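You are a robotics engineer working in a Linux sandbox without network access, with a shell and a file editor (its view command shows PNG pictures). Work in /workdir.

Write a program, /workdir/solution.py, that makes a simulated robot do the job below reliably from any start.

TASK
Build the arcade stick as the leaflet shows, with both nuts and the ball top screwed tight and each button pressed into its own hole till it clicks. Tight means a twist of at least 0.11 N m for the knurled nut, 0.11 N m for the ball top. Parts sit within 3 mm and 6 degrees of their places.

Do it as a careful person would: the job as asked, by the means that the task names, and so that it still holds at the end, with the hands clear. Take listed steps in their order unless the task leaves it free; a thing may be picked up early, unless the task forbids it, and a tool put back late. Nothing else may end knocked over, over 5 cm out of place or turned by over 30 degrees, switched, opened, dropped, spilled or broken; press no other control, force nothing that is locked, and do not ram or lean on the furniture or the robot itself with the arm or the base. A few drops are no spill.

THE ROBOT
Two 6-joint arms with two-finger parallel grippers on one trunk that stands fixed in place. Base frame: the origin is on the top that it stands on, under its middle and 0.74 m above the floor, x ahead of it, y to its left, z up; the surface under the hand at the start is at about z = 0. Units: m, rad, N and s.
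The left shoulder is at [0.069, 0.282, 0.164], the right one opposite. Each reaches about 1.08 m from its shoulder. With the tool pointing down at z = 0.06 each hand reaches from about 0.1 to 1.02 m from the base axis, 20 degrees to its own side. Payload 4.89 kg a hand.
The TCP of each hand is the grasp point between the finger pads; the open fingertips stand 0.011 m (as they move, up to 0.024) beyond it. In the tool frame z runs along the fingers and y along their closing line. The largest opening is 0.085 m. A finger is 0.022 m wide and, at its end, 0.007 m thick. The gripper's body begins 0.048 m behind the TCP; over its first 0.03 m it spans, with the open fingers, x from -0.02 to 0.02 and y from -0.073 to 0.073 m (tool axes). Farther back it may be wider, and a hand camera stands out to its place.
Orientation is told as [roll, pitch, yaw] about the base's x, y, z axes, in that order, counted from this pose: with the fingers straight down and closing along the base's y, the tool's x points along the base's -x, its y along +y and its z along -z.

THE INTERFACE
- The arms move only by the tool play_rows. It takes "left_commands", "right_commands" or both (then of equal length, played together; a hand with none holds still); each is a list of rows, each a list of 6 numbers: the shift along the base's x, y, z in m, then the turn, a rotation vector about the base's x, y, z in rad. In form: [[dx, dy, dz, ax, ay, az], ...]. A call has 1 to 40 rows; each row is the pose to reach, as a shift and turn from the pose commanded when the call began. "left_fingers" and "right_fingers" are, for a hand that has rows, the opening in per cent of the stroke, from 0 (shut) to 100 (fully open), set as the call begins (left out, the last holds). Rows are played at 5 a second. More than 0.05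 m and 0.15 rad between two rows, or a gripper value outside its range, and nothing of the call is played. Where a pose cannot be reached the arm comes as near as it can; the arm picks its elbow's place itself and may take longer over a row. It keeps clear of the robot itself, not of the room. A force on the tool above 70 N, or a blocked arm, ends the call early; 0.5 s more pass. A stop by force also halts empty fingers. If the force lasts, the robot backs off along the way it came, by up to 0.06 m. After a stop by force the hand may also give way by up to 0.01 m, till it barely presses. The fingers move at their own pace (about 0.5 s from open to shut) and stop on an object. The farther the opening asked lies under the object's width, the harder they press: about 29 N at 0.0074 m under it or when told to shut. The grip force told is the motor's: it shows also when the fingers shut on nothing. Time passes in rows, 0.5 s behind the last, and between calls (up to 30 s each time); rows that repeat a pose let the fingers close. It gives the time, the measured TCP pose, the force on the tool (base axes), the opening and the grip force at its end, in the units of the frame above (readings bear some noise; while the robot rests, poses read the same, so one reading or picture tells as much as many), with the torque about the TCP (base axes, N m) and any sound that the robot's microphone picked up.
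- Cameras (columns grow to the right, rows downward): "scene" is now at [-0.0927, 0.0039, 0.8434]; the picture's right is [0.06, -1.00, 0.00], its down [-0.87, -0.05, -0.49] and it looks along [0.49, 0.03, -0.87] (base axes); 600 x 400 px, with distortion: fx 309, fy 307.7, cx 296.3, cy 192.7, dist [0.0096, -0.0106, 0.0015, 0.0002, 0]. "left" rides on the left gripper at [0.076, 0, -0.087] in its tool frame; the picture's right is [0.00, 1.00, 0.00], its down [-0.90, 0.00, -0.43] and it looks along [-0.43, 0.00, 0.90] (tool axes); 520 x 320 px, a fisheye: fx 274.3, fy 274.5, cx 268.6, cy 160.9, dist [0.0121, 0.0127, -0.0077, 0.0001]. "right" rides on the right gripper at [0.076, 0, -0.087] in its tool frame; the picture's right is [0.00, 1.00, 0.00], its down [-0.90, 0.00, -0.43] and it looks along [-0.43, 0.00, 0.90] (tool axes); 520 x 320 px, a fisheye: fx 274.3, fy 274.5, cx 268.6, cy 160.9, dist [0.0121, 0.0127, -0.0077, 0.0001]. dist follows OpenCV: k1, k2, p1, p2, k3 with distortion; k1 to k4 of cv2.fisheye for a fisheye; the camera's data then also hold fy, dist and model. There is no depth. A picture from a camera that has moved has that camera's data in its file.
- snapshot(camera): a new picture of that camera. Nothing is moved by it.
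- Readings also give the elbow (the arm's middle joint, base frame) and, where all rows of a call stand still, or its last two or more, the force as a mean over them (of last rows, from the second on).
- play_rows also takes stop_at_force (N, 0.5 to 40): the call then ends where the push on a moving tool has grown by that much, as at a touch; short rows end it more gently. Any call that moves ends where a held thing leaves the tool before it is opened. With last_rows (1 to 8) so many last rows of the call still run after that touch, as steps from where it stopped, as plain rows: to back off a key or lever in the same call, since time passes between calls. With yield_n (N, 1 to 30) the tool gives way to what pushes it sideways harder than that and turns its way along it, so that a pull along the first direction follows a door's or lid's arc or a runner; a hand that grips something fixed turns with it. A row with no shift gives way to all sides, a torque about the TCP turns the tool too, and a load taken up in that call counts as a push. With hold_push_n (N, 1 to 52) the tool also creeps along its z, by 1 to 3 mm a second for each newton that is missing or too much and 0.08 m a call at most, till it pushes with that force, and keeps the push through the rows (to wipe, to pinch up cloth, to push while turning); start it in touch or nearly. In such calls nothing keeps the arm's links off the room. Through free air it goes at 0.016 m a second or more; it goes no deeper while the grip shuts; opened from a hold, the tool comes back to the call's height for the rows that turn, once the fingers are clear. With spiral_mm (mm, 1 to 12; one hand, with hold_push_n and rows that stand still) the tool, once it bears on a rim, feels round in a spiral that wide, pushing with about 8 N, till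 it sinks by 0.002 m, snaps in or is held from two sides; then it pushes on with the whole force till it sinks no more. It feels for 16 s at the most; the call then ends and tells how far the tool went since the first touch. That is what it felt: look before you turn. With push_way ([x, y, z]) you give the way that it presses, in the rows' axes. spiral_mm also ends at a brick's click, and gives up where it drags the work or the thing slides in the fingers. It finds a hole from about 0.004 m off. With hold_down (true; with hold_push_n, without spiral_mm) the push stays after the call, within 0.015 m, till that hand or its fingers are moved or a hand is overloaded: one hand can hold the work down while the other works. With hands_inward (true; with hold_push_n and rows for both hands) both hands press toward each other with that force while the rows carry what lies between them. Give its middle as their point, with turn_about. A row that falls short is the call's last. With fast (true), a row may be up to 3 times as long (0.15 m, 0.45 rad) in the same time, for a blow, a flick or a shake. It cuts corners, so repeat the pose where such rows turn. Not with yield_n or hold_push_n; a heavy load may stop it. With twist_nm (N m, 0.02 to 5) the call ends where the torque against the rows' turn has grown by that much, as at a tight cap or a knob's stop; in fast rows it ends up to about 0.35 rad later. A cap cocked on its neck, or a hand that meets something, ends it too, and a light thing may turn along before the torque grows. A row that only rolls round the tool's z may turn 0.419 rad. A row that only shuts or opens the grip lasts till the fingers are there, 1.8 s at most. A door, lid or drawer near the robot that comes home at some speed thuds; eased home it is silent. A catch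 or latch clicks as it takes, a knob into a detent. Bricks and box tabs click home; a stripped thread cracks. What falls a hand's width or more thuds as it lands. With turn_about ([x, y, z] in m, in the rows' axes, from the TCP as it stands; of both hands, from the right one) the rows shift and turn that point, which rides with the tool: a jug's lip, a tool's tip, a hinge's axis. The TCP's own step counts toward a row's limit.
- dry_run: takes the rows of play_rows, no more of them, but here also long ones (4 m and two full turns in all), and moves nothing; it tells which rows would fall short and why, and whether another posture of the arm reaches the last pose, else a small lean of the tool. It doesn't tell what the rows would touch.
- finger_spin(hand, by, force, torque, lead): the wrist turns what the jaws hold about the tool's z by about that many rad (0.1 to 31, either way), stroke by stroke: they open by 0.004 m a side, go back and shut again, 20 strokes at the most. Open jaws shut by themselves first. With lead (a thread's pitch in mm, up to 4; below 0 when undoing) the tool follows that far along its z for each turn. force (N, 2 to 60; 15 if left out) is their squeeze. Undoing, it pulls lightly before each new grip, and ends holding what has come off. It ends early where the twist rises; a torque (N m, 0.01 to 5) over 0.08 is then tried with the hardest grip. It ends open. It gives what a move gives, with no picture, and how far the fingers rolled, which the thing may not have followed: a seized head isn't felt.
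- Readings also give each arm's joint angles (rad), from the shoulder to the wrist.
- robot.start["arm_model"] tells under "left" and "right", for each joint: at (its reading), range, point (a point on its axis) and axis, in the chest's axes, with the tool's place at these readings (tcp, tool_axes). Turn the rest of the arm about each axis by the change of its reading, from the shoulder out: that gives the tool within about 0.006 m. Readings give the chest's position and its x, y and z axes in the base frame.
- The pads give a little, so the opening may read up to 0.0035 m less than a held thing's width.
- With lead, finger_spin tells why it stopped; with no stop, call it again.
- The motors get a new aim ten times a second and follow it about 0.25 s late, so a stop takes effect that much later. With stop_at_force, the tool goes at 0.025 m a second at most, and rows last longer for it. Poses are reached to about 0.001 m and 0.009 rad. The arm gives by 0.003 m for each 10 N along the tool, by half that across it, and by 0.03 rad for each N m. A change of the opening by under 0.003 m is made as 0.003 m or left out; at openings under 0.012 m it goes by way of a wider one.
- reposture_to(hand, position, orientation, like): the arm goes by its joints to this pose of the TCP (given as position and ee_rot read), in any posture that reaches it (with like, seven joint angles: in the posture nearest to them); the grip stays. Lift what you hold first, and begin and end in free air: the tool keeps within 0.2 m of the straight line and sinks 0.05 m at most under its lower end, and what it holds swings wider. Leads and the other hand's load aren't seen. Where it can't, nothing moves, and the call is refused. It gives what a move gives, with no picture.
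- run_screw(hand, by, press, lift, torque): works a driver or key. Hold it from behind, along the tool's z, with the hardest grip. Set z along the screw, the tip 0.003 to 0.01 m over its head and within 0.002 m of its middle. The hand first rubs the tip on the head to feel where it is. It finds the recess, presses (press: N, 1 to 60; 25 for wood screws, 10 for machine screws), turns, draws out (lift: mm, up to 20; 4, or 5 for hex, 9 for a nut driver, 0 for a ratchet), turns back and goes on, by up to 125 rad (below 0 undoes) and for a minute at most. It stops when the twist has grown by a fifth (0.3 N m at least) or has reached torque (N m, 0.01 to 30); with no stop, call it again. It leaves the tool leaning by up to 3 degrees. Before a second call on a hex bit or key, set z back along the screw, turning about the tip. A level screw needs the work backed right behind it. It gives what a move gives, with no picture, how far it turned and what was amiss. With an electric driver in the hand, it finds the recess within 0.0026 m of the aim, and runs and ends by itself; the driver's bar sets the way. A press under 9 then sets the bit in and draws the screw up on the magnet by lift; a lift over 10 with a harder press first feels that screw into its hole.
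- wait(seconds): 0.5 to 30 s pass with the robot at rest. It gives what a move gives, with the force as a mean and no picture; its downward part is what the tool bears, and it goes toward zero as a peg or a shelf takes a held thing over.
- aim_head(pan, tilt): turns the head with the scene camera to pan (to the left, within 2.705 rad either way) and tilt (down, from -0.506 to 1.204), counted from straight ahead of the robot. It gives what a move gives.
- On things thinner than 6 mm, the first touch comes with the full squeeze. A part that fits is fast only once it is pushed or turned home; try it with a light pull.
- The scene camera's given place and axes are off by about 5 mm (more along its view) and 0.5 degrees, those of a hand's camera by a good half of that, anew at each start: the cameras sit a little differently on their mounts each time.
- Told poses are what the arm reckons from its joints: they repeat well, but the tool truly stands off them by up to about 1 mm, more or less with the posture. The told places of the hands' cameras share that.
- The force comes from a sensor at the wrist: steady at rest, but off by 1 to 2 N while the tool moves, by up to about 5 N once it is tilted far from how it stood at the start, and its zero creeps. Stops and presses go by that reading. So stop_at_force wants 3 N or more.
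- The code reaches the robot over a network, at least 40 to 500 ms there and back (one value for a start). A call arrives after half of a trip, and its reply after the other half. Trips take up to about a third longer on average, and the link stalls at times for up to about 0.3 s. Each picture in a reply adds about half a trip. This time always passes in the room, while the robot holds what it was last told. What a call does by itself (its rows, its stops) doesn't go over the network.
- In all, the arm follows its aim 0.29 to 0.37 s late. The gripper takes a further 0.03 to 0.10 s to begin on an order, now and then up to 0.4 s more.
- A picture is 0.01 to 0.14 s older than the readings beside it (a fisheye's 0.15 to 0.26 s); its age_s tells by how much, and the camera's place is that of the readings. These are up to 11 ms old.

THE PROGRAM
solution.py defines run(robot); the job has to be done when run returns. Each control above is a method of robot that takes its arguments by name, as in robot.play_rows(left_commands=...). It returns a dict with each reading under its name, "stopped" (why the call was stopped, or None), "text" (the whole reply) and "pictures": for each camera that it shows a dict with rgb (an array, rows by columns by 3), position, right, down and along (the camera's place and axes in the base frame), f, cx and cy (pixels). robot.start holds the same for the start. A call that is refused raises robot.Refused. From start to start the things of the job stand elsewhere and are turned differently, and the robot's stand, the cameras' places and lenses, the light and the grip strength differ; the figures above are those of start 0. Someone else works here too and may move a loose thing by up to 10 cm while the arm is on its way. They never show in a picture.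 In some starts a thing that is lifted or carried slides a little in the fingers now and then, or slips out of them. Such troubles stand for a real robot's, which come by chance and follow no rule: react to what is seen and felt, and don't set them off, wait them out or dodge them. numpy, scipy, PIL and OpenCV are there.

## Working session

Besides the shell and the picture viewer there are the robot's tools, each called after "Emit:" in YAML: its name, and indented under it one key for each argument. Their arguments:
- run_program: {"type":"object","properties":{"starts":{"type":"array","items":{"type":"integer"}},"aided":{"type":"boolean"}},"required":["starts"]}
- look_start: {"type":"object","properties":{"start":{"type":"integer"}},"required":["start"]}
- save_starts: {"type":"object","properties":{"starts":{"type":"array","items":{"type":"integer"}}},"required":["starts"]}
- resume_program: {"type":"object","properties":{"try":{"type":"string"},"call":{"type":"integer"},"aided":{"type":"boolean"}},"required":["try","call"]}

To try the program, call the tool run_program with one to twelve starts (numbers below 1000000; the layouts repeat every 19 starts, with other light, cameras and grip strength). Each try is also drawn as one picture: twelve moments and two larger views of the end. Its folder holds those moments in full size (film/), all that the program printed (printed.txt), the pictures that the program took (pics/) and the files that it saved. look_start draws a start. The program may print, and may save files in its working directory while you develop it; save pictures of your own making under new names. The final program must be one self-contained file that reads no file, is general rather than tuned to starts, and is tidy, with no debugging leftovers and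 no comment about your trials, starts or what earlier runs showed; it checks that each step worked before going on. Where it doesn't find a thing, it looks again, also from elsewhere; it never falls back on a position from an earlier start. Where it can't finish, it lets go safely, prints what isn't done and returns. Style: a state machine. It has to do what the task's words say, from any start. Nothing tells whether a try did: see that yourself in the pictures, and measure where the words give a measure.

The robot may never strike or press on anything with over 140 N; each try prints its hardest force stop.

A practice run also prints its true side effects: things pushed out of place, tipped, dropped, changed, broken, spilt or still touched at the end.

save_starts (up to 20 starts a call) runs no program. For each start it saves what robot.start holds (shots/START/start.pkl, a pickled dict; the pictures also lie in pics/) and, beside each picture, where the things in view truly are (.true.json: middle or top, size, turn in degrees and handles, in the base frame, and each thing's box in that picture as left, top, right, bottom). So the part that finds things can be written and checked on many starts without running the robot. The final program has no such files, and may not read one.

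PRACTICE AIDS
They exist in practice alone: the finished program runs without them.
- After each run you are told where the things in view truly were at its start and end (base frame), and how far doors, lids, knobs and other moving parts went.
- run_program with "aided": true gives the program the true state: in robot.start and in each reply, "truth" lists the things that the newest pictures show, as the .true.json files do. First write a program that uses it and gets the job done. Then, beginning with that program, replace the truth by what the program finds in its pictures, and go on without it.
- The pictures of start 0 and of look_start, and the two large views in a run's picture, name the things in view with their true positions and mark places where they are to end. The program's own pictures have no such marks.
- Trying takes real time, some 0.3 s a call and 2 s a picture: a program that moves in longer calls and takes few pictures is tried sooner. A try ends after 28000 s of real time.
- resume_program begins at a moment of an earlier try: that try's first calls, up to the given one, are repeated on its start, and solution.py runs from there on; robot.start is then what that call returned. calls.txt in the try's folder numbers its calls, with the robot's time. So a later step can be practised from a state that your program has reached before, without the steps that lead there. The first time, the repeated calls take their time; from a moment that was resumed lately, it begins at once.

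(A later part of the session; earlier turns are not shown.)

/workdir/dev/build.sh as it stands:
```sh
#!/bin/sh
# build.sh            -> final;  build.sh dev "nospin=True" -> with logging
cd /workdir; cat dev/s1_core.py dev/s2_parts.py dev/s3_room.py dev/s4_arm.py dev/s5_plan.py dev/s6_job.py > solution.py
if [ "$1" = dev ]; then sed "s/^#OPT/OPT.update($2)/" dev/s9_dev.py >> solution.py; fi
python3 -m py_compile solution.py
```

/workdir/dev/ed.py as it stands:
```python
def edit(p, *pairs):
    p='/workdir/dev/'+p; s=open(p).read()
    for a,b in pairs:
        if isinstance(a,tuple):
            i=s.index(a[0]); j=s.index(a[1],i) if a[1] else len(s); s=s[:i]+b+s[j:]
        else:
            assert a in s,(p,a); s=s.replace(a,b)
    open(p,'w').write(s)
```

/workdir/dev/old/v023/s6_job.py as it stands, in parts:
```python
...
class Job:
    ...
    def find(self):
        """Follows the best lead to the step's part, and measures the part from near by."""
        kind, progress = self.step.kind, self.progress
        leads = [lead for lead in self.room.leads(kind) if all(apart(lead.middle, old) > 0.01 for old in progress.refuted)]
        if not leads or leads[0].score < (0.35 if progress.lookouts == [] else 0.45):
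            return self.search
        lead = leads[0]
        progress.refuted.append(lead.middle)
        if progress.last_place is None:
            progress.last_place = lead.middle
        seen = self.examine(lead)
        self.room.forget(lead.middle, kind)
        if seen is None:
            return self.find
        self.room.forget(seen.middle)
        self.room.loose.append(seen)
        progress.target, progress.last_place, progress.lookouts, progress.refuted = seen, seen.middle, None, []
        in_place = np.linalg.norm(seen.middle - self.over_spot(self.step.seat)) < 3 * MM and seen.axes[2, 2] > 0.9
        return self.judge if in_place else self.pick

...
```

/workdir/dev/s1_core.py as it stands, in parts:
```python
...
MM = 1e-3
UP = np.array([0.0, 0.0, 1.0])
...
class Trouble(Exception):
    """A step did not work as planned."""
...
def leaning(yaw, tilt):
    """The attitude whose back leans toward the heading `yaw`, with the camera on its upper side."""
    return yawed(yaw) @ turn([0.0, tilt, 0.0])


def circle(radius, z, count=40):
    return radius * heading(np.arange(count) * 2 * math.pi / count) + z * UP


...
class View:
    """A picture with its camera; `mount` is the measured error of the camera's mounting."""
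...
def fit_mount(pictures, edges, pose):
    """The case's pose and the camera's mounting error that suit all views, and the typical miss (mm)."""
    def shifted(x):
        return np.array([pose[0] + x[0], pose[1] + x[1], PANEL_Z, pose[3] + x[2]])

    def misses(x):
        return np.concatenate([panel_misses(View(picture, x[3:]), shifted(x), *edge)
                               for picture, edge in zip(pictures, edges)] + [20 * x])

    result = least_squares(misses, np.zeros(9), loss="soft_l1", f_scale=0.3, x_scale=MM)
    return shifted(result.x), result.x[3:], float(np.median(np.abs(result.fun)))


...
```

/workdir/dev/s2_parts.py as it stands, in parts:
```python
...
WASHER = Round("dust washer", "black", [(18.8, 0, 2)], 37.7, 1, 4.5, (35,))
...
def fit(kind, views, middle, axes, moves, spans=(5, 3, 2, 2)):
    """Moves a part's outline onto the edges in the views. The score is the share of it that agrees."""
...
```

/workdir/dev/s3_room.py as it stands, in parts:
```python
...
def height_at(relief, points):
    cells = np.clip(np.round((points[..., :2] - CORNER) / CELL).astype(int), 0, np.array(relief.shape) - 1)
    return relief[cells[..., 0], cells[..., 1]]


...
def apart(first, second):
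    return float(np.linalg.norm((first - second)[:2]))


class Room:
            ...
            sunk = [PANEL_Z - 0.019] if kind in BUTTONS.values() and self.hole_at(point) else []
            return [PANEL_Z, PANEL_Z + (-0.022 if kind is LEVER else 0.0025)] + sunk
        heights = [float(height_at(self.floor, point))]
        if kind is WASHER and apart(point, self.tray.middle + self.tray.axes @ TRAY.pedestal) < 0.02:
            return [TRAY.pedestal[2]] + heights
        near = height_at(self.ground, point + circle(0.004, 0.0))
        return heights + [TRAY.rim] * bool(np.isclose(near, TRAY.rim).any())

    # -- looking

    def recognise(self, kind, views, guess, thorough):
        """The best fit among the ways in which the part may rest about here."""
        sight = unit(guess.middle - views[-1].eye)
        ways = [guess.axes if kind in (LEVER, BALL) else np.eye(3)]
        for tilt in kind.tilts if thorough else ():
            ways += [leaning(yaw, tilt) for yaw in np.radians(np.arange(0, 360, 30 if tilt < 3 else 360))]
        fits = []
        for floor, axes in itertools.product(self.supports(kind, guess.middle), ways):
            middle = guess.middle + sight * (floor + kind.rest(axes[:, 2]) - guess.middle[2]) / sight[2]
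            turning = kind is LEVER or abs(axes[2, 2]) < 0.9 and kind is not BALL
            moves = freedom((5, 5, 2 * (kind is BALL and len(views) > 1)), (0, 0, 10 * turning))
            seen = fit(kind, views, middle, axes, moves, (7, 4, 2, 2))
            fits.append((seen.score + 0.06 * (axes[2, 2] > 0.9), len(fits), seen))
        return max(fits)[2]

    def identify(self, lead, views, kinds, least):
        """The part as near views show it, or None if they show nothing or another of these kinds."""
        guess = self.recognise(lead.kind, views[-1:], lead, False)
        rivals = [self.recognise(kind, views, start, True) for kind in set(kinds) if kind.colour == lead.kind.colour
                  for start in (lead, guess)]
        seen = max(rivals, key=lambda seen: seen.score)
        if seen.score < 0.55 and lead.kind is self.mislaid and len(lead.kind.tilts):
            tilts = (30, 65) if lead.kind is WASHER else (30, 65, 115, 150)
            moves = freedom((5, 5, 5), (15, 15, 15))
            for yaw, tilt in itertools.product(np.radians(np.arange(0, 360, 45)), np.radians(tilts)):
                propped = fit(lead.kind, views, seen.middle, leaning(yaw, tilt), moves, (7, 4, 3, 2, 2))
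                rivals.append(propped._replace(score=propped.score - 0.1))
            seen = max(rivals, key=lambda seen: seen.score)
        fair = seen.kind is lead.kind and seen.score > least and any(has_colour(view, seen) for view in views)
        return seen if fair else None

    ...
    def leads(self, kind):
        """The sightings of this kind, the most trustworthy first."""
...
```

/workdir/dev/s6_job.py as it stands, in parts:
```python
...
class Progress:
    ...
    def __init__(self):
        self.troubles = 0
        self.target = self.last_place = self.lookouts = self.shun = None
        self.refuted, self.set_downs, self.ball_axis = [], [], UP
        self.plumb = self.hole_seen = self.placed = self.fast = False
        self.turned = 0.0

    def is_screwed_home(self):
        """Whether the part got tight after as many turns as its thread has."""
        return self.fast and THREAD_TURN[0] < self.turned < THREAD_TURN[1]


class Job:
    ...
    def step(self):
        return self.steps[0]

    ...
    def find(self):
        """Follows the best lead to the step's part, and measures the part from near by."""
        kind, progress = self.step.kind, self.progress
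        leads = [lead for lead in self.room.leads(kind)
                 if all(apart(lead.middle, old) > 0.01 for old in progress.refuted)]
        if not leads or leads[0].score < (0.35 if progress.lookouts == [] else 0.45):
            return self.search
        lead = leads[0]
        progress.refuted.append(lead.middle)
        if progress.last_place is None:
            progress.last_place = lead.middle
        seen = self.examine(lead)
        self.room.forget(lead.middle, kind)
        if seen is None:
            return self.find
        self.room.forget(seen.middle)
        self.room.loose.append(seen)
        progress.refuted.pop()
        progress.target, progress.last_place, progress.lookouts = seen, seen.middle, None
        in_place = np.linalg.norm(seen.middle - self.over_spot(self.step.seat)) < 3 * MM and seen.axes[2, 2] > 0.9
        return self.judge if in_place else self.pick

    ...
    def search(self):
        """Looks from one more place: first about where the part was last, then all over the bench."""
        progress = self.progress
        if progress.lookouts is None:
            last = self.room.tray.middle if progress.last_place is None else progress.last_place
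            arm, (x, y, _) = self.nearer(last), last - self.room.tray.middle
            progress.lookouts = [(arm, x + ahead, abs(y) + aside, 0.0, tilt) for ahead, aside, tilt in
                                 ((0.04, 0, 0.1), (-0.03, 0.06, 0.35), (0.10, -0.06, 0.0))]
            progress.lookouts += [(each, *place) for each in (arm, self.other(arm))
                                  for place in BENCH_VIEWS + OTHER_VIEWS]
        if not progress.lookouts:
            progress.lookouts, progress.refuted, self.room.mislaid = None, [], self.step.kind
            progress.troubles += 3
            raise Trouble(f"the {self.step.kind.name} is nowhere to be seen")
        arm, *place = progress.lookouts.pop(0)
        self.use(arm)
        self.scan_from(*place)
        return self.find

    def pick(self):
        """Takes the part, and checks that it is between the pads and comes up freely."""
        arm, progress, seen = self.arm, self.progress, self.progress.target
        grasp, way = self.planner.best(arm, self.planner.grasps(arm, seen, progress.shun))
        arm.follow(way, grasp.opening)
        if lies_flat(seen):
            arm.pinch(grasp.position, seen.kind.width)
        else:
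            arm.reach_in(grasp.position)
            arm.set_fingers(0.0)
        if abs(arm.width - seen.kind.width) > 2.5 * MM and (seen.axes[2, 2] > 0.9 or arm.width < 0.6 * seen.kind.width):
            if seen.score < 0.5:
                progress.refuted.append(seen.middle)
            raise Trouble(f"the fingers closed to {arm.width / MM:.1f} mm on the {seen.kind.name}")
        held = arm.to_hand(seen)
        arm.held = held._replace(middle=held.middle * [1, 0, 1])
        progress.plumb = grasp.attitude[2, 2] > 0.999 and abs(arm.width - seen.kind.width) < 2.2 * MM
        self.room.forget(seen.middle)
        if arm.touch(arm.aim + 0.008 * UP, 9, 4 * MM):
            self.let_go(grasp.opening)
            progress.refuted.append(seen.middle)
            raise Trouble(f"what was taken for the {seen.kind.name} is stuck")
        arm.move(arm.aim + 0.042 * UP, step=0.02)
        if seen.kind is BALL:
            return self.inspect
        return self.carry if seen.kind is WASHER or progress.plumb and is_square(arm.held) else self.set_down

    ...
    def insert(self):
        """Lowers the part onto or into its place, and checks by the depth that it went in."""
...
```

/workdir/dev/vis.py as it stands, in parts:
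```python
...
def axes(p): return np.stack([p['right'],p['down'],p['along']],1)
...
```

```bash
cd /workdir; grep -v '^ ' runs/029_start5718/log.txt | sed -n 18,70p | cut -c1-170; echo; grep -h ' find ' runs/0[2]*/log.txt | awk '{print}' | grep -v 'ax \[  0   0 100\]' | grep -v 'ball top' | wc -l
```

```text
152 t277 p35 c0 insert z 88.1
161 t436 p36 c0 verify judge knurled nut [270.6 -39.8  61.9] ax [  0   0 100] s0.70 off [0.3 0.2 0.2] turned 37
171 t450 p39 c8 find knurled nut [190.6 161.1  11.4] ax [  0   0 100] s0.53
177 t466 p39 c1 pick w 16.5 tilt 17 held [  1.1  -0.  -22.7]
184 t483 p40 c3 set_down at [334.  104.1  11.6] tilt 17
194 t497 p43 c9 find knurled nut [333.8 103.6  11.4] ax [  0   0 100] s0.64
200 t514 p43 c2 pick w 16.0 tilt 0 held [  0.4  -0.  -20.9]
203 t517 p44 c0 carry w 16.0 dx -0.3 knurled nut [  0.1  -0.  -20.9] ax [  0   0 100] s0.53
208 t525 p44 c0 insert z 87.2
215 t672 p45 c0 verify judge knurled nut [349.4 -37.1  62. ] ax [  0   0 100] s0.74 off [0.1 0.2 0.4] turned 37
226 p48 refuted shaft cover [206.3 251.   15.2] ax [  0   0 100] s0.64
242 p53 refuted shaft cover [411.6 201.6  20.4] ax [  0   0 100] s0.51
299 p71 refuted shaft cover [ 504.7 -390.7    6.1] ax [  -1 -100    0] s0.48
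315 p76 refuted shaft cover [ 459.7 -171.2   11.3] ax [  1 100   0] s0.48
334 t877 p82 c7 find shaft cover [ 470.3 -307.4   11.3] ax [   0 -100    0] s0.40
338 t889 p82 c0 pick TROUBLE  the fingers closed to 0.0 mm on the shaft cover
382 p96 refuted shaft cover [ 379.9 -307.5   11.3] ax [-100    1    0] s0.48
398 p101 refuted shaft cover [ 367.6 -450.7   11.3] ax [100   0   0] s0.47
405 t1001 p103 c6 find shaft cover [ 469.9 -234.5   11.3] ax [   0 -100    0] s0.56
409 t1013 p103 c0 pick TROUBLE  the fingers closed to 0.0 mm on the shaft cover
417 t1024 p105 c5 find shaft cover [ 469.9 -236.9   11.3] ax [ -1 100   0] s0.66
421 t1036 p105 c0 pick TROUBLE  the fingers closed to 0.0 mm on the shaft cover
429 t1048 p107 c6 find shaft cover [ 469.8 -236.3   11.3] ax [   1 -100    0] s0.65
433 t1060 p107 c0 pick TROUBLE  the fingers closed to 0.0 mm on the shaft cover
443 t1076 p109 c6 find shaft cover [ 469.9 -237.9   11.3] ax [   2 -100    0] s0.60
447 t1088 p109 c0 pick TROUBLE  the fingers closed to 0.0 mm on the shaft cover
455 t1100 p111 c6 find shaft cover [ 469.9 -238.3   11.3] ax [ -1 100   0] s0.62
459 t1112 p111 c0 pick TROUBLE  the fingers closed to 0.0 mm on the shaft cover
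467 t1124 p113 c6 find shaft cover [ 470.4 -238.2   11.3] ax [   2 -100    0] s0.56
471 t1136 p113 c0 pick TROUBLE  the fingers closed to 0.0 mm on the shaft cover
482 t1150 p116 c6 find shaft cover [ 468.4 -240.9   11.3] ax [   4 -100    0] s0.30
486 t1163 p116 c0 pick TROUBLE  the fingers closed to 0.0 mm on the shaft cover
499 t1180 p119 c7 find shaft cover [ 169.5 -302.2    6.1] ax [ -1 100   0] s0.39
503 t1195 p119 c0 pick TROUBLE  something is in the right hand's way
533 t1240 p127 c8 find shaft cover [ 169.4 -302.2    6.1] ax [   1 -100    0] s0.38
536 t1252 p127 c0 pick TROUBLE  something is in the right hand's way
564 t1298 p135 c8 find shaft cover [ 169.4 -302.1    6.1] ax [ -1 100   0] s0.40
567 t1310 p135 c0 pick TROUBLE  something is in the right hand's way
587 t1343 p141 c8 find shaft cover [ 469.9 -294.4   11.3] ax [   0 -100    0] s0.60
591 t1356 p141 c0 pick TROUBLE  the fingers closed to 0.0 mm on the shaft cover
602 t1371 p144 c8 find shaft cover [ 470.1 -292.2   11.3] ax [  0 100   0] s0.59
606 t1384 p144 c0 pick TROUBLE  the fingers closed to 0.0 mm on the shaft cover
617 t1400 p147 c9 find shaft cover [ 469.9 -291.1   11.3] ax [ -1 100   0] s0.58
621 t1414 p147 c0 pick TROUBLE  the fingers closed to 0.0 mm on the shaft cover
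624 t1419 p147 c0 finish 

161
```

```bash
cd /workdir/dev; cat s5_plan.py
```

```text
# ---------------------------------------------------------------- planning

Pose = namedtuple("Pose", "cost position attitude opening")

# How far the hand may lean over the bench with its camera on the upper side, and on the lower one.
LEAN_UP, LEAN_DOWN = math.radians(62), math.radians(40)
# The leans (degrees) that are tried for a grasp, and for pinching the washer off the floor.
GRASP_TILTS, FLAT_TILTS = (0, 17, 30, 40, 50, 60, -17, -30, -40), (17, 45, -17)
APPROACH = 0.06


def is_square(held):
    """Whether a part lies along the hand's axis, in the middle of the pads."""
    return held.axes[2, 2] > 0.997 and abs(held.middle[0]) < 2 * MM


def is_endwise(held):
    """Whether a toppled part is held by its two ends."""
    return held.kind is not BALL and abs(held.axes[1, 2]) > 0.7


def on_pedestal(seen):
    return seen.kind is WASHER and seen.axes[2, 2] > 0.96 and abs(seen.middle[2] - WASHER.foot - TRAY.pedestal[2]) < MM


def lies_flat(seen):
    """Whether this is the washer, lying where the fingertips cannot get down beside it."""
    return seen.kind is WASHER and seen.axes[2, 2] > 0.96 and not on_pedestal(seen)


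def crowding(reliefs, points):
    """A cost for the nearness of these points to the relief, given as widened more and more."""
    depths = [(height_at(relief, points) - points[..., 2]).max() for relief in reliefs]
    return 8.0 * (depths[0] > 0) + 300 * max(depths[0], 0) + 1.0 * (depths[1] > 0) + 0.3 * (depths[2] > 0)


def swept(position, attitude, opening):
    """The hand's points on its way to the pose along its own axis."""
    backs = np.array([0.0, 0.008, 0.02, 0.04, APPROACH])[:, None, None] * UP
    return position + (hand_points(opening) + backs) @ attitude.T


def rightings(held):
    """Leans of the hand that stand the held part more or less upright. Each has a cost for what tilt is left
    and for how far the part would fall, and the TCP's height over the floor at the touch."""
    axis = held.axes[:, 2] if held.axes[2, 2] > -0.99 else unit(np.array([-0.1, 0.0, -1.0]))
    twist = turn_vector(upright_axes(axis).T)
    full, hand = np.linalg.norm(twist), hand_points(held.kind.width)
    limit = LEAN_DOWN + (LEAN_UP - LEAN_DOWN) * max(0.0, unit(twist)[1])
    leans = {min(full, limit + more) for more in (0.03, -0.15, -0.4)} if not is_endwise(held) else set()
    for lean in sorted(leans | {0.0}):
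        attitude = turn(unit(twist) * lean)
        part, lowest = (blocks_of(held)[0] @ attitude[2]).min(), (hand @ attitude[2]).min()
        cost = 6.0 * (full - lean) + 400 * max(0.0, part - lowest - 2 * MM)
        yield cost, attitude, -min(part + 3 * MM, lowest - 0.7 * MM)


class Planner:
    """Chooses grasps, places to set a part down, and ways between them."""

    def __init__(self, room, arms):
        self.room, self.arms = room, arms

    def reliefs(self, without=None):
        relief = self.room.relief(without)
        return [widened(relief, margin * MM) for margin in (2, 4, 8)]

    def home(self, arm):
        """Where the hand waits: beside the case, with the arm well clear of the room."""
        places = [at_height(self.room.tray.middle + [x, 0.29 * arm.side, 0.0], 0.24) for x in (0.05, 0.09, 0.01)]
        return min(places, key=lambda place: sum(self.room.overreach(arm.links(place + shift, np.eye(3)))
                                                 for shift in circle(0.015, 0.0, 4)))

    def intrusion(self, arm, position, attitude):
        """How far the arm in this pose comes too near the room, the other arm or where it once met something."""
        other = self.arms[arm is self.arms[0]]
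        mine, theirs = arm.spheres(position, attitude), other.spheres(other.aim, other.aim_attitude)
        gaps = np.linalg.norm(mine[0][:, None] - theirs[0], axis=-1) - mine[1][:, None] - theirs[1]
        wrist = position + HAND_LENGTH * attitude[:, 2]
        return max(self.room.overreach(arm.links(position, attitude)), 0.015 - gaps.min(),
                   *(0.025 - np.linalg.norm(wrist - bump) for bump in arm.bumps))

    def allows(self, arm, position, attitude, approach=0.0):
        return all(abs(arm.roll(place, attitude)) < ROLL_LIMIT and self.intrusion(arm, place, attitude) == 0
                   for place in [position, position + approach * attitude[:, 2]][:1 + bool(approach)])

    def route(self, arm, position, attitude, opening=None, onward=None):
        """The lowest clear way to the pose from which the hand can go `onward`, or None."""
        relief, points = widened(self.room.relief(), 0.008), arm.points(opening)
        start, refusals = (arm.aim, arm.aim_attitude), 0
        allowed = self.intrusion(arm, *start) + 0.005

        def is_clear(pose):
            hand = pose[0] + points @ pose[1].T
            return (height_at(relief, hand) < hand[:, 2] - 0.008).all()

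        for hub, height in itertools.product((False, True), (0.0, 0.10, 0.125, 0.15, 0.18, 0.24)):
            stops = [(at_height(arm.aim, max(height, arm.aim[2])), arm.aim_attitude)]
            stops += [(at_height(self.home(arm), max(height, 0.15)), np.eye(3))] * hub
            stops += [(at_height(position, max(height, position[2])), attitude), (position, attitude)]
            legs = [arm.line(*stop, start=last) for last, stop in zip([start] + stops, stops)]
            poses = [pose for leg in legs for pose in leg + leg[-1:] * (len(leg) > 1)]
            if (refusals > hub or not all(is_clear(pose) for leg in legs[1:] for pose in leg)
                    or any(self.intrusion(arm, *pose) > allowed for pose in poses)):
                continue
            if arm.can(poses, [] if onward is None else arm.line(onward, attitude, start=stops[-1])):
                return poses
            refusals = hub + 1
        return None

    def best(self, arm, poses):
        """The cheapest pose that the arm can come up to along the hand's axis, with the way to its approach."""
        poses, failed = list(poses), 0
        relief = widened(self.room.relief(), 0.008)
        costs = np.array([pose.cost for pose in poses])
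        wrists = np.array([pose.position + HAND_LENGTH * pose.attitude[:, 2] for pose in poses])
        while failed < 16 and np.isfinite(costs).any():
            index = costs.argmin()
            pose, costs[index] = poses[index], np.inf
            if not self.allows(arm, pose.position, pose.attitude, APPROACH):
                continue
            for approach in (APPROACH, 0.09, 0.12):
                before = pose.position + approach * pose.attitude[:, 2]
                hand = before + arm.points(pose.opening) @ pose.attitude.T
                if (height_at(relief, hand) < hand[:, 2] - 0.008).all():
                    way = self.route(arm, before, pose.attitude, pose.opening, pose.position)
                    if way:
                        return pose, way
                    break
            costs += 0.8 * (np.linalg.norm(wrists - wrists[index], axis=1) < 0.03)
            failed += 1
        arm.bumps.clear()
        raise Trouble(f"no way for the {arm.hand} arm")

    def effort(self, arm, position, attitude):
        roll = arm.roll(position, attitude)
        return 0.08 * abs(roll) + 0.05 * abs(roll - arm.roll(arm.aim, arm.aim_attitude))

    def grasps(self, arm, seen, shun=None):
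        """Ways to take the part: straight down if it stands, else leaning toward its top so as to right it;
        a toppled one that is hemmed in can be fetched by its ends."""
        kind, axis = seen.kind, seen.axes[:, 2]
        reliefs, lean = self.reliefs(seen), angle_between(axis, UP)
        floor = max(seen.middle[2] - kind.rest(axis), PANEL_Z * self.room.over_case(seen.middle))
        floor -= 0.004 * on_pedestal(seen)
        toward = math.atan2(axis[1], axis[0])
        if kind is LEVER:
            yaws = math.atan2(*seen.axes[1::-1, 0]) + np.array([0.5, -0.5]) * math.pi
        elif 0.3 < lean < 2.9 and kind is not BALL:
            yaws = toward + np.arange(0, 4, 1 if 1.2 < lean < 1.9 else 2) * math.pi / 2
        else:
            yaws = toward + np.radians(np.arange(0, 360, 10))
        reach = kind.reach if lean < 0.3 else min(kind.reach, 0.5 * kind.radius)
        tilts = FLAT_TILTS if lies_flat(seen) else (0,) if on_pedestal(seen) else GRASP_TILTS
        for yaw, tilt in itertools.product(yaws, np.radians(tilts)):
            attitude = leaning(yaw, tilt)
            ahead, back = attitude[:, 0], attitude[:, 2]
            endwise = is_endwise(seen._replace(axes=attitude.T @ seen.axes))
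            target = seen.middle if endwise else seen.middle + kind.level * axis
            width = 2 * kind.foot + 3 * MM if endwise else kind.width
            if not self.allows(arm, target + 0.02 * back, attitude):
                continue
            effort = self.effort(arm, target, attitude) + 0.5 * abs(tilt)
            effort += 0.0 if shun is None else 4.0 * abs(attitude[:, 1] @ shun)
            lowest = floor + (0.4 if kind is WASHER else 1.5) * MM + 0.011 * abs(ahead[2])
            slides = [-10.5 * np.sign(tilt)] if lies_flat(seen) else [0] if kind is BALL else [0, 4, -4, 7, -7]
            for slide in np.array(slides) * MM:
                depth = min(reach, (target[2] + slide * ahead[2] - lowest) / back[2])
                position = target + slide * ahead + (tip_depth(width) - depth) * back
                held = seen._replace(middle=(seen.middle - position) @ attitude, axes=attitude.T @ seen.axes)
                cost = effort + 120 * abs(slide) + 1500 * max(0.0, min(reach, 3 * MM) - depth)
                cost += 2.0 * (tilt != 0 or not is_square(held)) + min(way[0] for way in rightings(held))
                shut = position + hand_points(width) @ attitude.T
                for gap, dearer in ((0.010, 0.0), (0.005, 0.4)) if depth > 0 else ():
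                    points = np.vstack([shut, *swept(position, attitude, width + gap)])
                    yield Pose(cost + dearer + crowding(reliefs, points), position, attitude, width + gap)

    def free_spots(self, arm, count=8):
        """Points on the tray's floor, open to the hand from straight above, and how far each is from everything."""
        level = np.abs(self.room.relief() - TRAY.floor) < MM
        room = cv2.distanceTransform(level.astype(np.uint8), cv2.DIST_L2, 5) * CELL
        room *= arm.side * (CELLS[..., 1] - self.room.tray.middle[1]) > -0.03
        spots = []
        while len(spots) < count and room.any():
            cell = np.unravel_index(room.argmax(), room.shape)
            if all(self.allows(arm, CELLS[cell] + shift, np.eye(3)) for shift in (0.03 * UP, *circle(0.008, 0.12, 4))):
                spots.append((CELLS[cell] + TRAY.floor * UP, float(room[cell])))
                room *= np.linalg.norm(CELLS - CELLS[cell], axis=-1) > 0.03
            room *= np.linalg.norm(CELLS - CELLS[cell], axis=-1) > 0.01
        return spots

    def set_downs(self, arm, used):
        """Ways to set the held part on a free spot, as nearly upright as may be; spots often `used` count less."""
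        held, reliefs = arm.held, self.reliefs()
        opening = max(held.kind.width, arm.width - 0.002) + 0.008
        for (spot, room), (cost, lean, height) in itertools.product(self.free_spots(arm), rightings(held)):
            cost += 60 * max(0.0, held.kind.radius + 0.03 - room) + 10 * (room < held.kind.radius + 0.004)
            cost += 0.7 * max(0, sum(apart(spot, old) < 0.02 for old in used) - 1)
            for yaw in np.radians(np.arange(0, 360, 15)):
                attitude = yawed(yaw) @ lean
                position = at_height(spot - attitude @ held.middle, spot[2] + height)
                load = position + (blocks_of(held)[0] @ attitude.T + 0.006 * UP)
                points = np.vstack([*swept(position, attitude, opening), load])
                yield Pose(cost + self.effort(arm, position, attitude) + crowding(reliefs, points),
                           position, attitude, opening)
```

```bash
cd /workdir/dev; mkdir -p old/v029; cp s*.py old/v029/; cat > /tmp/e.py <<'E'
import sys; sys.path.insert(0,'/workdir/dev')
from ed import edit
edit('s1_core.py',
('''    """The case's pose and the camera's mounting error that suit all views, and the typical miss (mm)."""
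    def shifted(x):
''','''    """The case's pose and the camera's mounting error that suit all views, and the typical miss (mm).
    A twist of the camera about the hand's axis is left out: these views cannot tell it from one of the case."""
    free = np.vstack([np.eye(6)[:4], [0.0, 0.0, 0.0, 0.0, 0.90, 0.43]])

    def shifted(x):
'''),
("View(picture, x[3:]), shifted(x)","View(picture, x[3:] @ free), shifted(x)"),
("least_squares(misses, np.zeros(9)","least_squares(misses, np.zeros(8)"),
("return shifted(result.x), result.x[3:], float","return shifted(result.x), result.x[3:] @ free, float"))
edit('s3_room.py',
('''    # -- looking

''','''    # -- looking

    def vetted(self, seen):
        """The sighting, without its score if it is the rim or a peg that looks like a toppled part."""
        buried = height_at(self.ground, seen.middle + circle(2.5 * MM, 0.0, 8)).max() > seen.middle[2] - MM
        return seen._replace(score=0.0) if buried and seen.axes[2, 2] < 0.9 and seen.kind is not WASHER else seen

'''),
("            seen = fit(kind, views, middle, axes, moves, (7, 4, 2, 2))\n","            seen = self.vetted(fit(kind, views, middle, axes, moves, (7, 4, 2, 2)))\n"),
("propped = fit(lead.kind, views, seen.middle, leaning(yaw, tilt), moves, (7, 4, 3, 2, 2))","propped = self.vetted(fit(lead.kind, views, seen.middle, leaning(yaw, tilt), moves, (7, 4, 3, 2, 2)))"))
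edit('s6_job.py',
("        self.refuted, self.set_downs, self.ball_axis = [], [], UP\n","        self.refuted, self.vain_grasps, self.set_downs, self.ball_axis = [], [], [], UP\n"),
('''    def is_screwed_home(self):
''','''    def is_false(self, lead):
        """Whether a near look has shown no such part there, or more than one grasp has found none."""
        return (any(apart(lead.middle, place) < 0.01 for place in self.refuted)
                or sum(apart(lead.middle, place) < 0.01 for place in self.vain_grasps) > 1)

    def is_screwed_home(self):
'''),
('''        leads = [lead for lead in self.room.leads(kind)
                 if all(apart(lead.middle, old) > 0.01 for old in progress.refuted)]
''','''        leads = [lead for lead in self.room.leads(kind) if not progress.is_false(lead)]
'''),
('''        progress.refuted.pop()
        progress.target, progress.last_place, progress.lookouts = seen, seen.middle, None
''','''        progress.target, progress.last_place, progress.lookouts, progress.refuted = seen, seen.middle, None, []
'''),
('''            progress.lookouts, progress.refuted, self.room.mislaid = None, [], self.step.kind
''','''            progress.lookouts, progress.refuted, progress.vain_grasps = None, [], []
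            self.room.mislaid = self.step.kind
'''),
('''            if seen.score < 0.5:
                progress.refuted.append(seen.middle)
''','''            progress.vain_grasps += [seen.middle] * (2 if seen.score < 0.5 else 1)
'''),
('''            progress.refuted.append(seen.middle)
            raise Trouble(f"what was taken''','''            progress.vain_grasps += [seen.middle] * 2
            raise Trouble(f"what was taken'''))
E
python3 /tmp/e.py && cd /workdir && dev/build.sh dev "" && cat /tmp/t6.py | head -40; cat dev/s4_arm.py
```

```text
exec(open('/workdir/dev/t2.py').read())
import types
def setup(r,i):
    d=pickle.load(open(f'runs/{r}/data.pkl','rb')); x=d[i]
    st=pickle.load(open(f'shots/{int(r.split("start")[1])%19}/start.pkl','rb'))
    job=types.SimpleNamespace(reply=st)
    arms=[Arm(job,h) for h in HANDS]
    for a in arms: a.can=lambda *a,**k: True
    room=Room(Sighting(TRAY,*x['tray'],1.0),x['case'],[a.shoulder for a in arms]); P=Planner(room,arms)
    for a in arms: a.aim,a.aim_attitude=P.home(a),np.eye(3)
    return d,room,arms,P
if __name__=='__main__':
    d,room,arms,P=setup('013_start18',58)
    s=Sighting(COVER,np.array([.2745,.1433,.0204]),np.eye(3),1.0)
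    G=sorted(P.grasps(arms[0],s),key=lambda g:g.cost)
    for g in G[:5]: print(g.cost,g.position/MM,math.degrees(angle_between(g.attitude[:,2],UP)),P.allows(arms[0],g.position,g.attitude,APPROACH))
    print(arms[0].shoulder)
    for z in (0.03,0.05,0.07,0.09,0.11): print(z,P.intrusion(arms[0],at_height(s.middle,z),np.eye(3)))
    for i in (52,53,54): room.notice(V(d[i]),list(KINDS.values())[2:])
    for l in room.loose: print(l.kind.name,l.middle/MM,l.axes[:,2],l.score)


# ---------------------------------------------------------------- an arm

UPPER_ARM, FOREARM, WRIST_OFFSET, WRIST_LINK, HAND_LENGTH = 0.425, 0.392, 0.134, 0.100, 0.242
ROLL_LIMIT = 2.9
HAND_SPHERES = np.array([(0, 0, 130, 55), (-80, 0, 95, 40), (0, 45, 55, 35), (0, -45, 55, 35),
                         (0, 40, 0, 22), (0, -40, 0, 22), (0, 0, -10, 22)]) * MM


class Arm:
    """One arm, with the pose that it was last told, its camera's measured mounting, and the `bias` by which
    its readings differ from the place that is given for its camera."""

    def __init__(self, job, hand):
        self.job, self.hand, self.side = job, hand, SIDE[hand]
        self.shoulder = np.array(job.reply["chest position"]) + job.reply["arm_model"][hand]["point"][0]
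        self.mount, self.bias, self.held, self.bumps = None, np.zeros(3), None, []
        self.sync()

    def read(self, name):
        return np.array(self.job.reply[f"{self.hand}_{name}"], float)

    @property
    def position(self):
        return self.read("position") + self.bias

    @property
    def attitude(self):
        return Rotation.from_euler("xyz", self.read("ee_rot")).as_matrix()

    @property
    def width(self):
        return float(self.read("width"))

    def sync(self, share=1.0):
        """Moves the reckoned commanded pose toward the measured one."""
        if share == 1.0:
            self.aim, self.aim_attitude = self.position, self.attitude
        else:
            self.aim = self.aim + share * (self.position - self.aim)
            self.aim_attitude = turn(share * turn_vector(self.attitude @ self.aim_attitude.T)) @ self.aim_attitude

    # -- kinematics

    def wrist_frame(self, position, back):
        """The wrist's middle, the arm's plane and the axis from which the hand's roll is counted."""
        wrist = position + HAND_LENGTH * back
        out = (wrist - self.shoulder)[:2]
        pan = math.atan2(out[1], out[0]) + self.side * math.asin(min(1.0, WRIST_OFFSET / np.linalg.norm(out)))
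        return wrist, pan, unit(np.cross(heading(pan + math.pi / 2), back))

    def roll(self, position, attitude):
        zero = self.wrist_frame(position, attitude[:, 2])[2]
        return math.atan2(np.cross(zero, attitude[:, 0]) @ attitude[:, 2], zero @ attitude[:, 0])

    def rolled(self, position, back, roll):
        ahead = turn(back * roll) @ self.wrist_frame(position, back)[2]
        return np.stack([ahead, np.cross(back, ahead), back], 1)

    def links(self, position, attitude):
        """Points along the forearm and the wrist, or None where the arm cannot take the pose."""
        wrist, pan, zero = self.wrist_frame(position, attitude[:, 2])
        across = heading(pan + math.pi / 2)
        knuckle = wrist - WRIST_LINK * zero
        reach, rise = (knuckle - self.shoulder) @ heading(pan), knuckle[2] - self.shoulder[2]
        span = math.hypot(reach, rise)
        if (not 0.14 < span < 0.80 or abs(attitude[:, 2] @ across) > 0.93
                or apart(wrist, self.shoulder) < 0.235):
            return None
        bend = math.acos((UPPER_ARM ** 2 + span ** 2 - FOREARM ** 2) / (2 * UPPER_ARM * span))
        lift = math.atan2(rise, reach) + bend
        elbow = self.shoulder + UPPER_ARM * (math.cos(lift) * heading(pan) + math.sin(lift) * UP)
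        end = knuckle + self.side * WRIST_OFFSET * across
        flange = wrist - 0.06 * attitude[:, 2]
        return np.vstack([np.linspace(elbow, end, 5), (end + knuckle) / 2, knuckle, wrist, flange])

    def spheres(self, position, attitude):
        """The middles and the radii of spheres that roughly fill the arm and the hand."""
        links = self.links(position, attitude)
        links = np.empty((0, 3)) if links is None else links
        return (np.vstack([links, position + HAND_SPHERES[:, :3] @ attitude.T]),
                np.r_[np.full(len(links), LINK_RADIUS), HAND_SPHERES[:, 3]])

    def line(self, position, attitude, step=0.04, start=None):
        """Poses along a straight line; the hand rolls the way that keeps its wrist in range."""
        first, first_attitude = start or (self.aim, self.aim_attitude)
        rolls = self.roll(first, first_attitude), self.roll(position, attitude)
        count = max(1, math.ceil(np.linalg.norm(position - first) / step))
        if np.linalg.norm(turn_vector(attitude @ first_attitude.T)) < 0.03 and abs(rolls[1] - rolls[0]) < 2.0:
            return [(first + (position - first) * k / count, attitude) for k in range(1, count + 1)]
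        while True:
            poses = [(first, first_attitude)]
            for share in np.arange(1, count + 1) / count:
                place = first + (position - first) * share
                back = unit(first_attitude[:, 2] * (1 - share) + attitude[:, 2] * share)
                poses.append((place, self.rolled(place, back, rolls[0] * (1 - share) + rolls[1] * share)))
            most = max(np.linalg.norm(turn_vector(b[1] @ a[1].T)) for a, b in zip(poses, poses[1:]))
            if most < 0.14 or count > 120:
                return poses[1:]
            count = max(count + 1, math.ceil(count * most / 0.135))

    # -- moves

    def rows(self, poses):
        """The poses as shifts and turns from the commanded one, the turns growing on past a half turn."""
        rows, last = [], np.zeros(3)
        for position, attitude in poses:
            twist = turn_vector(attitude @ self.aim_attitude.T)
            last = min(twist, twist - 2 * math.pi * unit(twist), key=lambda v: np.linalg.norm(v - last))
            rows.append([float(v) for v in (*(position - self.aim), *last)])
        return rows

    def can(self, poses, onward=()):
        poses = poses[::-1][::math.ceil(len(poses) / 14)][::-1] + list(onward)
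        try:
            reply = self.job.robot.dry_run(**{f"{self.hand}_commands": self.rows(poses)})
        except self.job.robot.Refused:
            return False
        return "fall short" not in reply["text"]

    def play(self, poses, opening=None, **options):
        if opening is not None:
            options[f"{self.hand}_fingers"] = float(np.clip(100 * opening / STROKE, 0, 100))
        self.job.call("play_rows", **{f"{self.hand}_commands": self.rows(poses)}, **options)
        self.aim, self.aim_attitude = poses[-1]

    def follow(self, poses, opening=None, rest=1):
        """Moves through free air, and checks that the hand arrives."""
        start, poses = (self.aim, self.aim_attitude), poses + poses[-1:] * rest
        size = math.ceil(len(poses) / math.ceil(len(poses) / 22))
        for first in range(0, len(poses), size):
            self.play(poses[first:first + size], opening)
            stopped, miss = self.job.reply["stopped"], self.miss((self.aim, self.aim_attitude))
            if stopped or miss > 5:
                self.sync()
                if stopped and "held thing" not in stopped:
                    self.back_off([start] + poses[:first + size])
                raise Trouble(f"the {self.hand} arm stopped short ({stopped})")
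        self.sync(1.0 if miss > 1 else 0.3)

    def miss(self, pose):
        """How far the hand is from the pose, in units of its usual precision."""
        return max(np.linalg.norm(self.position - pose[0]) / MM,
                   np.linalg.norm(turn_vector(self.attitude @ pose[1].T)) / 0.008)

    def back_off(self, poses):
        """Notes where the wrist met something, and goes back a little along the way."""
        self.bumps.append(self.position + HAND_LENGTH * self.attitude[:, 2])
        earlier = poses[:1 + int(np.argmin([self.miss(pose) for pose in poses]))]
        self.play(self.line(*next((pose for pose in earlier[::-1] if self.miss(pose) > 40), poses[0]), 0.02))
        self.sync()

    def has_lost_hold(self):
        return self.held is not None and (self.width < 0.6 * self.held.kind.width or self.read("grip_force") < 3)

    def move(self, position=None, attitude=None, opening=None, step=0.04, rest=1):
        position = self.aim if position is None else np.asarray(position, float)
        attitude = self.aim_attitude if attitude is None else attitude
        self.follow(self.line(position, attitude, step), opening, rest)

    def settle(self, position, attitude):
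        """Goes to a near pose, and makes up for what is missing there."""
        self.move(position, attitude, step=0.02, rest=2)
        for _ in range(2):
            if apart(self.position, position) > 0.3 * MM:
                self.sync()
                self.move(position, attitude)

    def touch(self, position, force, step=2 * MM, gentle=0.0):
        """Goes straight toward the position, the last `gentle` m slowly; tells whether it ended at a touch."""
        near = (position + gentle * unit(self.aim - position), self.aim_attitude)
        poses = self.line(*near, step) + self.line(position, self.aim_attitude, 1.3 * MM, near)
        for first in range(0, len(poses), 40):
            self.play(poses[first:first + 40], stop_at_force=force)
            if self.job.reply["stopped"]:
                self.sync()
                if self.has_lost_hold():
                    raise Trouble(f"the {self.held.kind.name} left the fingers")
                return True
        if np.linalg.norm(self.position - position) > 4 * MM:
            self.sync()
            raise Trouble(f"the {self.hand} arm stopped short")
        return False

    def reach_in(self, position):
        """Goes straight to a position among other things, where it should touch none of them."""
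        if self.touch(position, 8, 4 * MM, gentle=0.010):
            self.bumps.append(position + HAND_LENGTH * self.aim_attitude[:, 2])
            raise Trouble(f"something is in the {self.hand} hand's way")

    def pinch(self, position, width):
        """Feels for the floor about the position, and closes the fingertips along it onto a thin part."""
        self.reach_in(position + 0.006 * UP)
        if not self.touch(position - 0.004 * UP, 3, 1.3 * MM):
            raise Trouble("the floor is not where it was seen")
        self.move(self.aim + (tip_depth(width) - tip_depth(self.width)) * self.aim_attitude[:, 2], rest=2)
        for squeeze in (0.0, 3.4 * MM):
            self.set_fingers(width - squeeze)

    def feel_around(self):
        """Lets a part that bears on a rim feel its way in."""
        self.play([(self.aim, self.aim_attitude)] * 5, hold_push_n=5, spiral_mm=2)
        self.sync()

    def set_fingers(self, opening):
        self.play([(self.aim, self.aim_attitude)] * 4, opening)

    # -- what the hand holds and sees

    def to_base(self, seen):
        return seen._replace(middle=self.position + self.attitude @ seen.middle, axes=self.attitude @ seen.axes)

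    def to_hand(self, seen):
        return seen._replace(middle=(seen.middle - self.position) @ self.attitude, axes=self.attitude.T @ seen.axes)

    def points(self, opening=None):
        """Points on the hand and on what it holds, in its own axes."""
        return np.vstack([hand_points(opening or self.width), *(blocks_of(self.held) if self.held else [])])

    def look(self, past_load=True):
        self.job.call("snapshot", camera=self.hand)
        return self.view(past_load)

    def load_seen(self):
        """The held part, in the hand's axes, as the last picture shows it."""
        held, moves = self.to_base(self.held), freedom((5, 0, 0), axes=self.attitude)
        return self.to_hand(fit(held.kind, [self.view(False)], held.middle, held.axes, moves, (14, 8, 4, 2, 2)))

    def view(self, past_load=True):
        """The last picture, without the fingers and, if so asked, without what they hold."""
        view = View(self.job.pictures[self.hand], self.mount)
        for side in (1, -1):
            view.mask(self.position + finger_points(self.width, side) @ self.attitude.T)
        if self.held and past_load:
            view.mask(blocks_of(self.to_base(self.held))[0])
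        return view
```

```bash
cd /workdir/dev; cat > /tmp/e.py <<'E'
import sys; sys.path.insert(0,'/workdir/dev')
from ed import edit
edit('s6_job.py',
('''    def is_false(self, lead):
        """Whether a near look has shown no such part there, or more than one grasp has found none."""
        return (any(apart(lead.middle, place) < 0.01 for place in self.refuted)
                or sum(apart(lead.middle, place) < 0.01 for place in self.vain_grasps) > 1)
''','''    def is_phantom(self, seen):
        """Whether more than one grasp has found nothing there."""
        return sum(apart(seen.middle, place) < 0.01 for place in self.vain_grasps) > 1
'''),
('''        leads = [lead for lead in self.room.leads(kind) if not progress.is_false(lead)]
''','''        leads = [lead for lead in self.room.leads(kind) if not progress.is_phantom(lead)
                 and all(apart(lead.middle, old) > 0.01 for old in progress.refuted)]
'''),
('''        if seen is None:
            return self.find
''','''        if seen is None or progress.is_phantom(seen):
            return self.find
'''))
E
python3 /tmp/e.py; cd /workdir; dev/build.sh dev ""; for r in 029_start5700 029_start5717; do echo $r; grep -n -B14 -A22 'ball top stopped' runs/$r/log.txt | cut -c1-190; done
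```

```text
029_start5700
31-175 t573 p38 c0 carry w 12.5 dx 0.8 shaft cover [  0.6   0.  -26. ] ax [  0   0 100] s0.55
32-    row 27 (left hand): touch z 96.8 w 12.5 F [ 0.  -0.9  1.2]
33-180 t584 p38 c0 insert z 96.8
34-185 t590 p39 c0 verify judge shaft cover [352.2  61.7  72.4] ax [  0   0 100] s0.82 off [ 0.  -0.2  1.7] turned 0
35-195 t602 p42 c6 find dust washer [375.8 300.   18. ] ax [  0   0 100] s0.83
36-201 t616 p42 c0 pick w 38.9 tilt 0 held [ -0.2   0.  -19.1]
37-204 t619 p43 c0 carry w 38.9 dx 0.7 dust washer [  0.5  -0.  -19.1] ax [  0   0 100] s0.89
38-    row 26 (left hand): touch z 77.7 w 38.9 F [ 0.4 -0.3  1.1]
39-209 t630 p43 c0 insert z 77.7
40-220 t646 p44 c0 verify judge dust washer [352.1  62.4  57.6] ax [  0   0 100] s0.88 off [-0.1  0.4  1.1] turned 0
41-230 t657 p47 c5 find ball top [433.7 313.   21.7] ax [  0   0 100] s0.88
42-236 t671 p47 c1 pick w 34.5 tilt 0 held [ -0.4  -0.  -13.7]
43-245 t688 p49 c0 inspect True ball top [ -0.4  -0.  -13.7] ax [  1  -1 100] s0.88
44-248 t693 p50 c0 carry w 33.9 dx 4.4 ball top [  4.1   0.  -13.7] ax [  1  -1 100] s0.34
45:254 t702 p50 c0 insert TROUBLE  the ball top stopped at 37.9 mm
46-261 t717 p51 c2 set_down at [291.7 202.5  19.5] tilt 1
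47-271 t727 p54 c5 find ball top [292.1 202.2  21.5] ax [  0   0 100] s0.85
48-277 t741 p54 c1 pick w 34.5 tilt 0 held [ -0.   -0.  -13.7]
49-287 t759 p56 c0 inspect True ball top [ -0.   -0.  -13.7] ax [  0  -1 100] s0.85
50-290 t764 p57 c0 carry w 34.5 dx 0.0 ball top [ -0.    0.  -13.7] ax [  0  -1 100] s0.63
51-    row 8 (left hand): touch z 123.4 w 34.5 F [ 0.2 -0.2  1.4]
52-295 t771 p57 c0 insert z 123.4
53-    [] rolled 19.024 z 121.0 w 50.5 F [ 0.8 -0.6  0.8]
54-    [] rolled 15.708 z 118.9 w 50.5 F [ 0.1 -0.8  0.2]
55-    ['stopped: the twist at the wrist rose to the torque asked for'] rolled 2.234 z 118.2 w 49.9 F [ 0.3 -0.1  0.3]
56-302 t934 p58 c0 verify judge ball top [350.7  62.5 103.9] ax [  0   0 100] s0.96 off [ 0.3 -0.3  0.7] turned 37
57-314 t949 p61 c5 find red button [ 248.7 -235.8   18.2] ax [  0   0 100] s0.82
58-320 t962 p61 c1 pick w 33.1 tilt 0 held [  0.8  -0.  -27.7]
59-323 t965 p62 c0 carry w 33.1 dx -0.2 red button [  0.7  -0.  -27.7] ax [  0   0 100] s0.78
60-328 t972 p62 c0 insert z 86.6
61-    row 10 (right hand): touch z 86.2 w 0.0 F [-0.4 -0.5  1.1]
62-    heard: snap z 84.7 w 0.0 F [-6.7 -3.  30.4]
63-341 t990 p62 c0 press 
64-344 t994 p63 c0 verify judge
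65-354 t1004 p66 c4 find yellow button [ 360.3 -185.1   18.2] ax [  0   0 100] s0.81
66-360 t1018 p66 c1 pick w 32.8 tilt 0 held [ -0.4   0.  -27.4]
67-363 t1021 p67 c0 carry w 32.8 dx 0.2 yellow button [ -0.1  -0.  -27.4] ax [  0   0 100] s0.67
029_start5717
45-251 t792 p51 c0 verify judge shaft cover [360.6  13.6  70.7] ax [  0   0 100] s0.70 off [-0.2 -0.  -0. ] turned 0
46-261 t807 p54 c5 find dust washer [379.5 249.7  18. ] ax [  0   0 100] s0.87
47-267 t823 p54 c0 pick w 36.5 tilt 0 held [ -0.3   0.  -18.8]
48-270 t827 p55 c0 carry w 36.5 dx 0.5 dust washer [  0.2   0.  -18.8] ax [  0   0 100] s0.76
49-    row 13 (left hand): touch z 105.5 w 36.5 F [ 1.1 -0.1  0.8]
50-    the left: [0.0001, 0.0004, -0.0274]; row 5 (left hand): sank/held z 77.9 w 36.5 F [ 1.4 -0.1  1.2]
51-274 t840 p55 c0 insert z 77.9
52-286 t860 p56 c0 verify judge dust washer [360.7  13.8  57.5] ax [  0   0 100] s0.89 off [-0.   0.1  1. ] turned 0
53-296 t873 p59 c4 find ball top [484.5 247.3  21.5] ax [  0   0 100] s0.94
54-302 t889 p59 c1 pick w 34.8 tilt 0 held [ -0.5   0.  -13.8]
55-311 t908 p61 c0 inspect True ball top [ -0.5   0.  -13.8] ax [ -3  -1 100] s0.94
56-314 t913 p62 c0 carry w 34.8 dx 1.0 ball top [  0.4  -0.  -13.8] ax [ -3  -1 100] s0.61
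57-    row 7 (left hand): touch z 125.3 w 34.8 F [ 1.9 -5.8 -1.3]
58-    the left: [-0.001, 0.0025, 0.0014] z 126.6 w 34.8 F [ 3.7 -3.2 -0.8]
59:321 t941 p62 c0 insert TROUBLE  the ball top stopped at 44.6 mm
60-    row 11 (left hand): touch z 37.5 w 34.0 F [ 1.4 -0.4  1.1]
61-328 t958 p63 c2 set_down at [426.4 166.5  23.8] tilt 2
62-338 t969 p66 c3 find ball top [425.5 167.   21.9] ax [  0   0 100] s0.91
63-344 t984 p66 c1 pick w 34.5 tilt 0 held [  0.3  -0.  -13. ]
64-354 t1005 p68 c0 inspect True ball top [  0.3  -0.  -13. ] ax [ -4   0 100] s0.91
65-357 t1010 p69 c0 carry w 34.5 dx 0.1 ball top [  0.5   0.  -13. ] ax [ -4   0 100] s0.70
66-    row 7 (left hand): touch z 123.6 w 34.5 F [ 1.7 -0.8  0. ]
67-360 t1016 p69 c0 insert z 123.6
68-    [] rolled 19.024 z 120.7 w 50.8 F [ 1.3 -0.7  0.4]
69-    [] rolled 15.708 z 117.5 w 50.8 F [ 1.6 -0.8 -0.3]
70-    ['stopped: the twist at the wrist rose to the torque asked for'] rolled 2.217 z 117.2 w 50.5 F [ 1.9 -0.7  0.3]
71-367 t1181 p70 c0 verify judge ball top [359.   16.2 104.1] ax [  0   0 100] s0.97 off [ 0.  -0.5  0.9] turned 37
72-379 t1200 p73 c6 find red button [ 238.7 -281.4   18.2] ax [  0   0 100] s0.84
73-385 t1216 p73 c1 pick w 33.3 tilt 17 held [  2.1  -0.  -27.2]
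74-    row 12 (right hand): touch z 44.8 w 33.3 F [-0.8 -0.4  0.5]
75-392 t1233 p74 c2 set_down at [ 400.7 -356.4   18.2] tilt 17
76-402 t1246 p77 c5 find red button [ 400.9 -356.4   18.2] ax [  0   0 100] s0.74
77-408 t1262 p77 c1 pick w 32.8 tilt 0 held [ -0.1  -0.  -27.6]
78-411 t1266 p78 c0 carry w 32.8 dx 0.1 red button [ -0.   -0.  -27.6] ax [  0   0 100] s0.49
79-416 t1275 p78 c0 insert z 87.1
80-    row 11 (right hand): touch z 85.7 w 0.0 F [-0.2 -0.4  1.5]
81-    heard: snap z 84.4 w 0.0 F [-3.3 -2.9 16.6]
```

```bash
cd /workdir; cat dev/pv.py; python3 dev/pv.py /tmp/a.png 2 029_start5700:49 029_start5700:56 029_start5717:61 029_start5717:68
```

```text
import sys,pickle; sys.path.insert(0,'/workdir/dev')
from vis import *
# pv.py out cols run:idx ...
ims=[]; cache={}
for a in sys.argv[3:]:
    r,i=a.split(':')
    if r not in cache: cache={r:pickle.load(open(f'/workdir/runs/{r}/data.pkl','rb'))}
    im=np.array(cache[r][int(i)-1]['pic']['rgb']).astype(np.uint8).copy(); cv2.putText(im,a,(4,14),0,0.5,(255,255,0),1); ims.append(im)
mont(ims,int(sys.argv[2]),sys.argv[1])
```

```bash
cd /workdir; python3 dev/pv.py /tmp/a.png 2 029_start5700:50 029_start5700:57 029_start5717:62 029_start5717:69
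```

```text
(no output)
```

View /tmp/a.png

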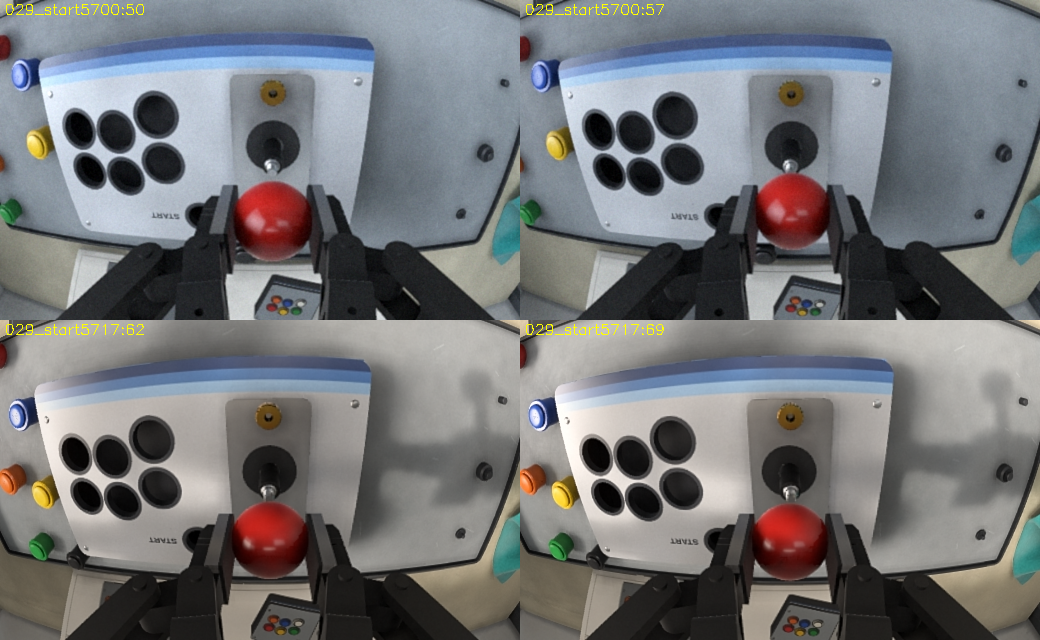

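```bash
cd /workdir; dev/build.sh dev ""; awk 'length>120' dev/s[1-6]*.py | wc -l
```

```text
0
```

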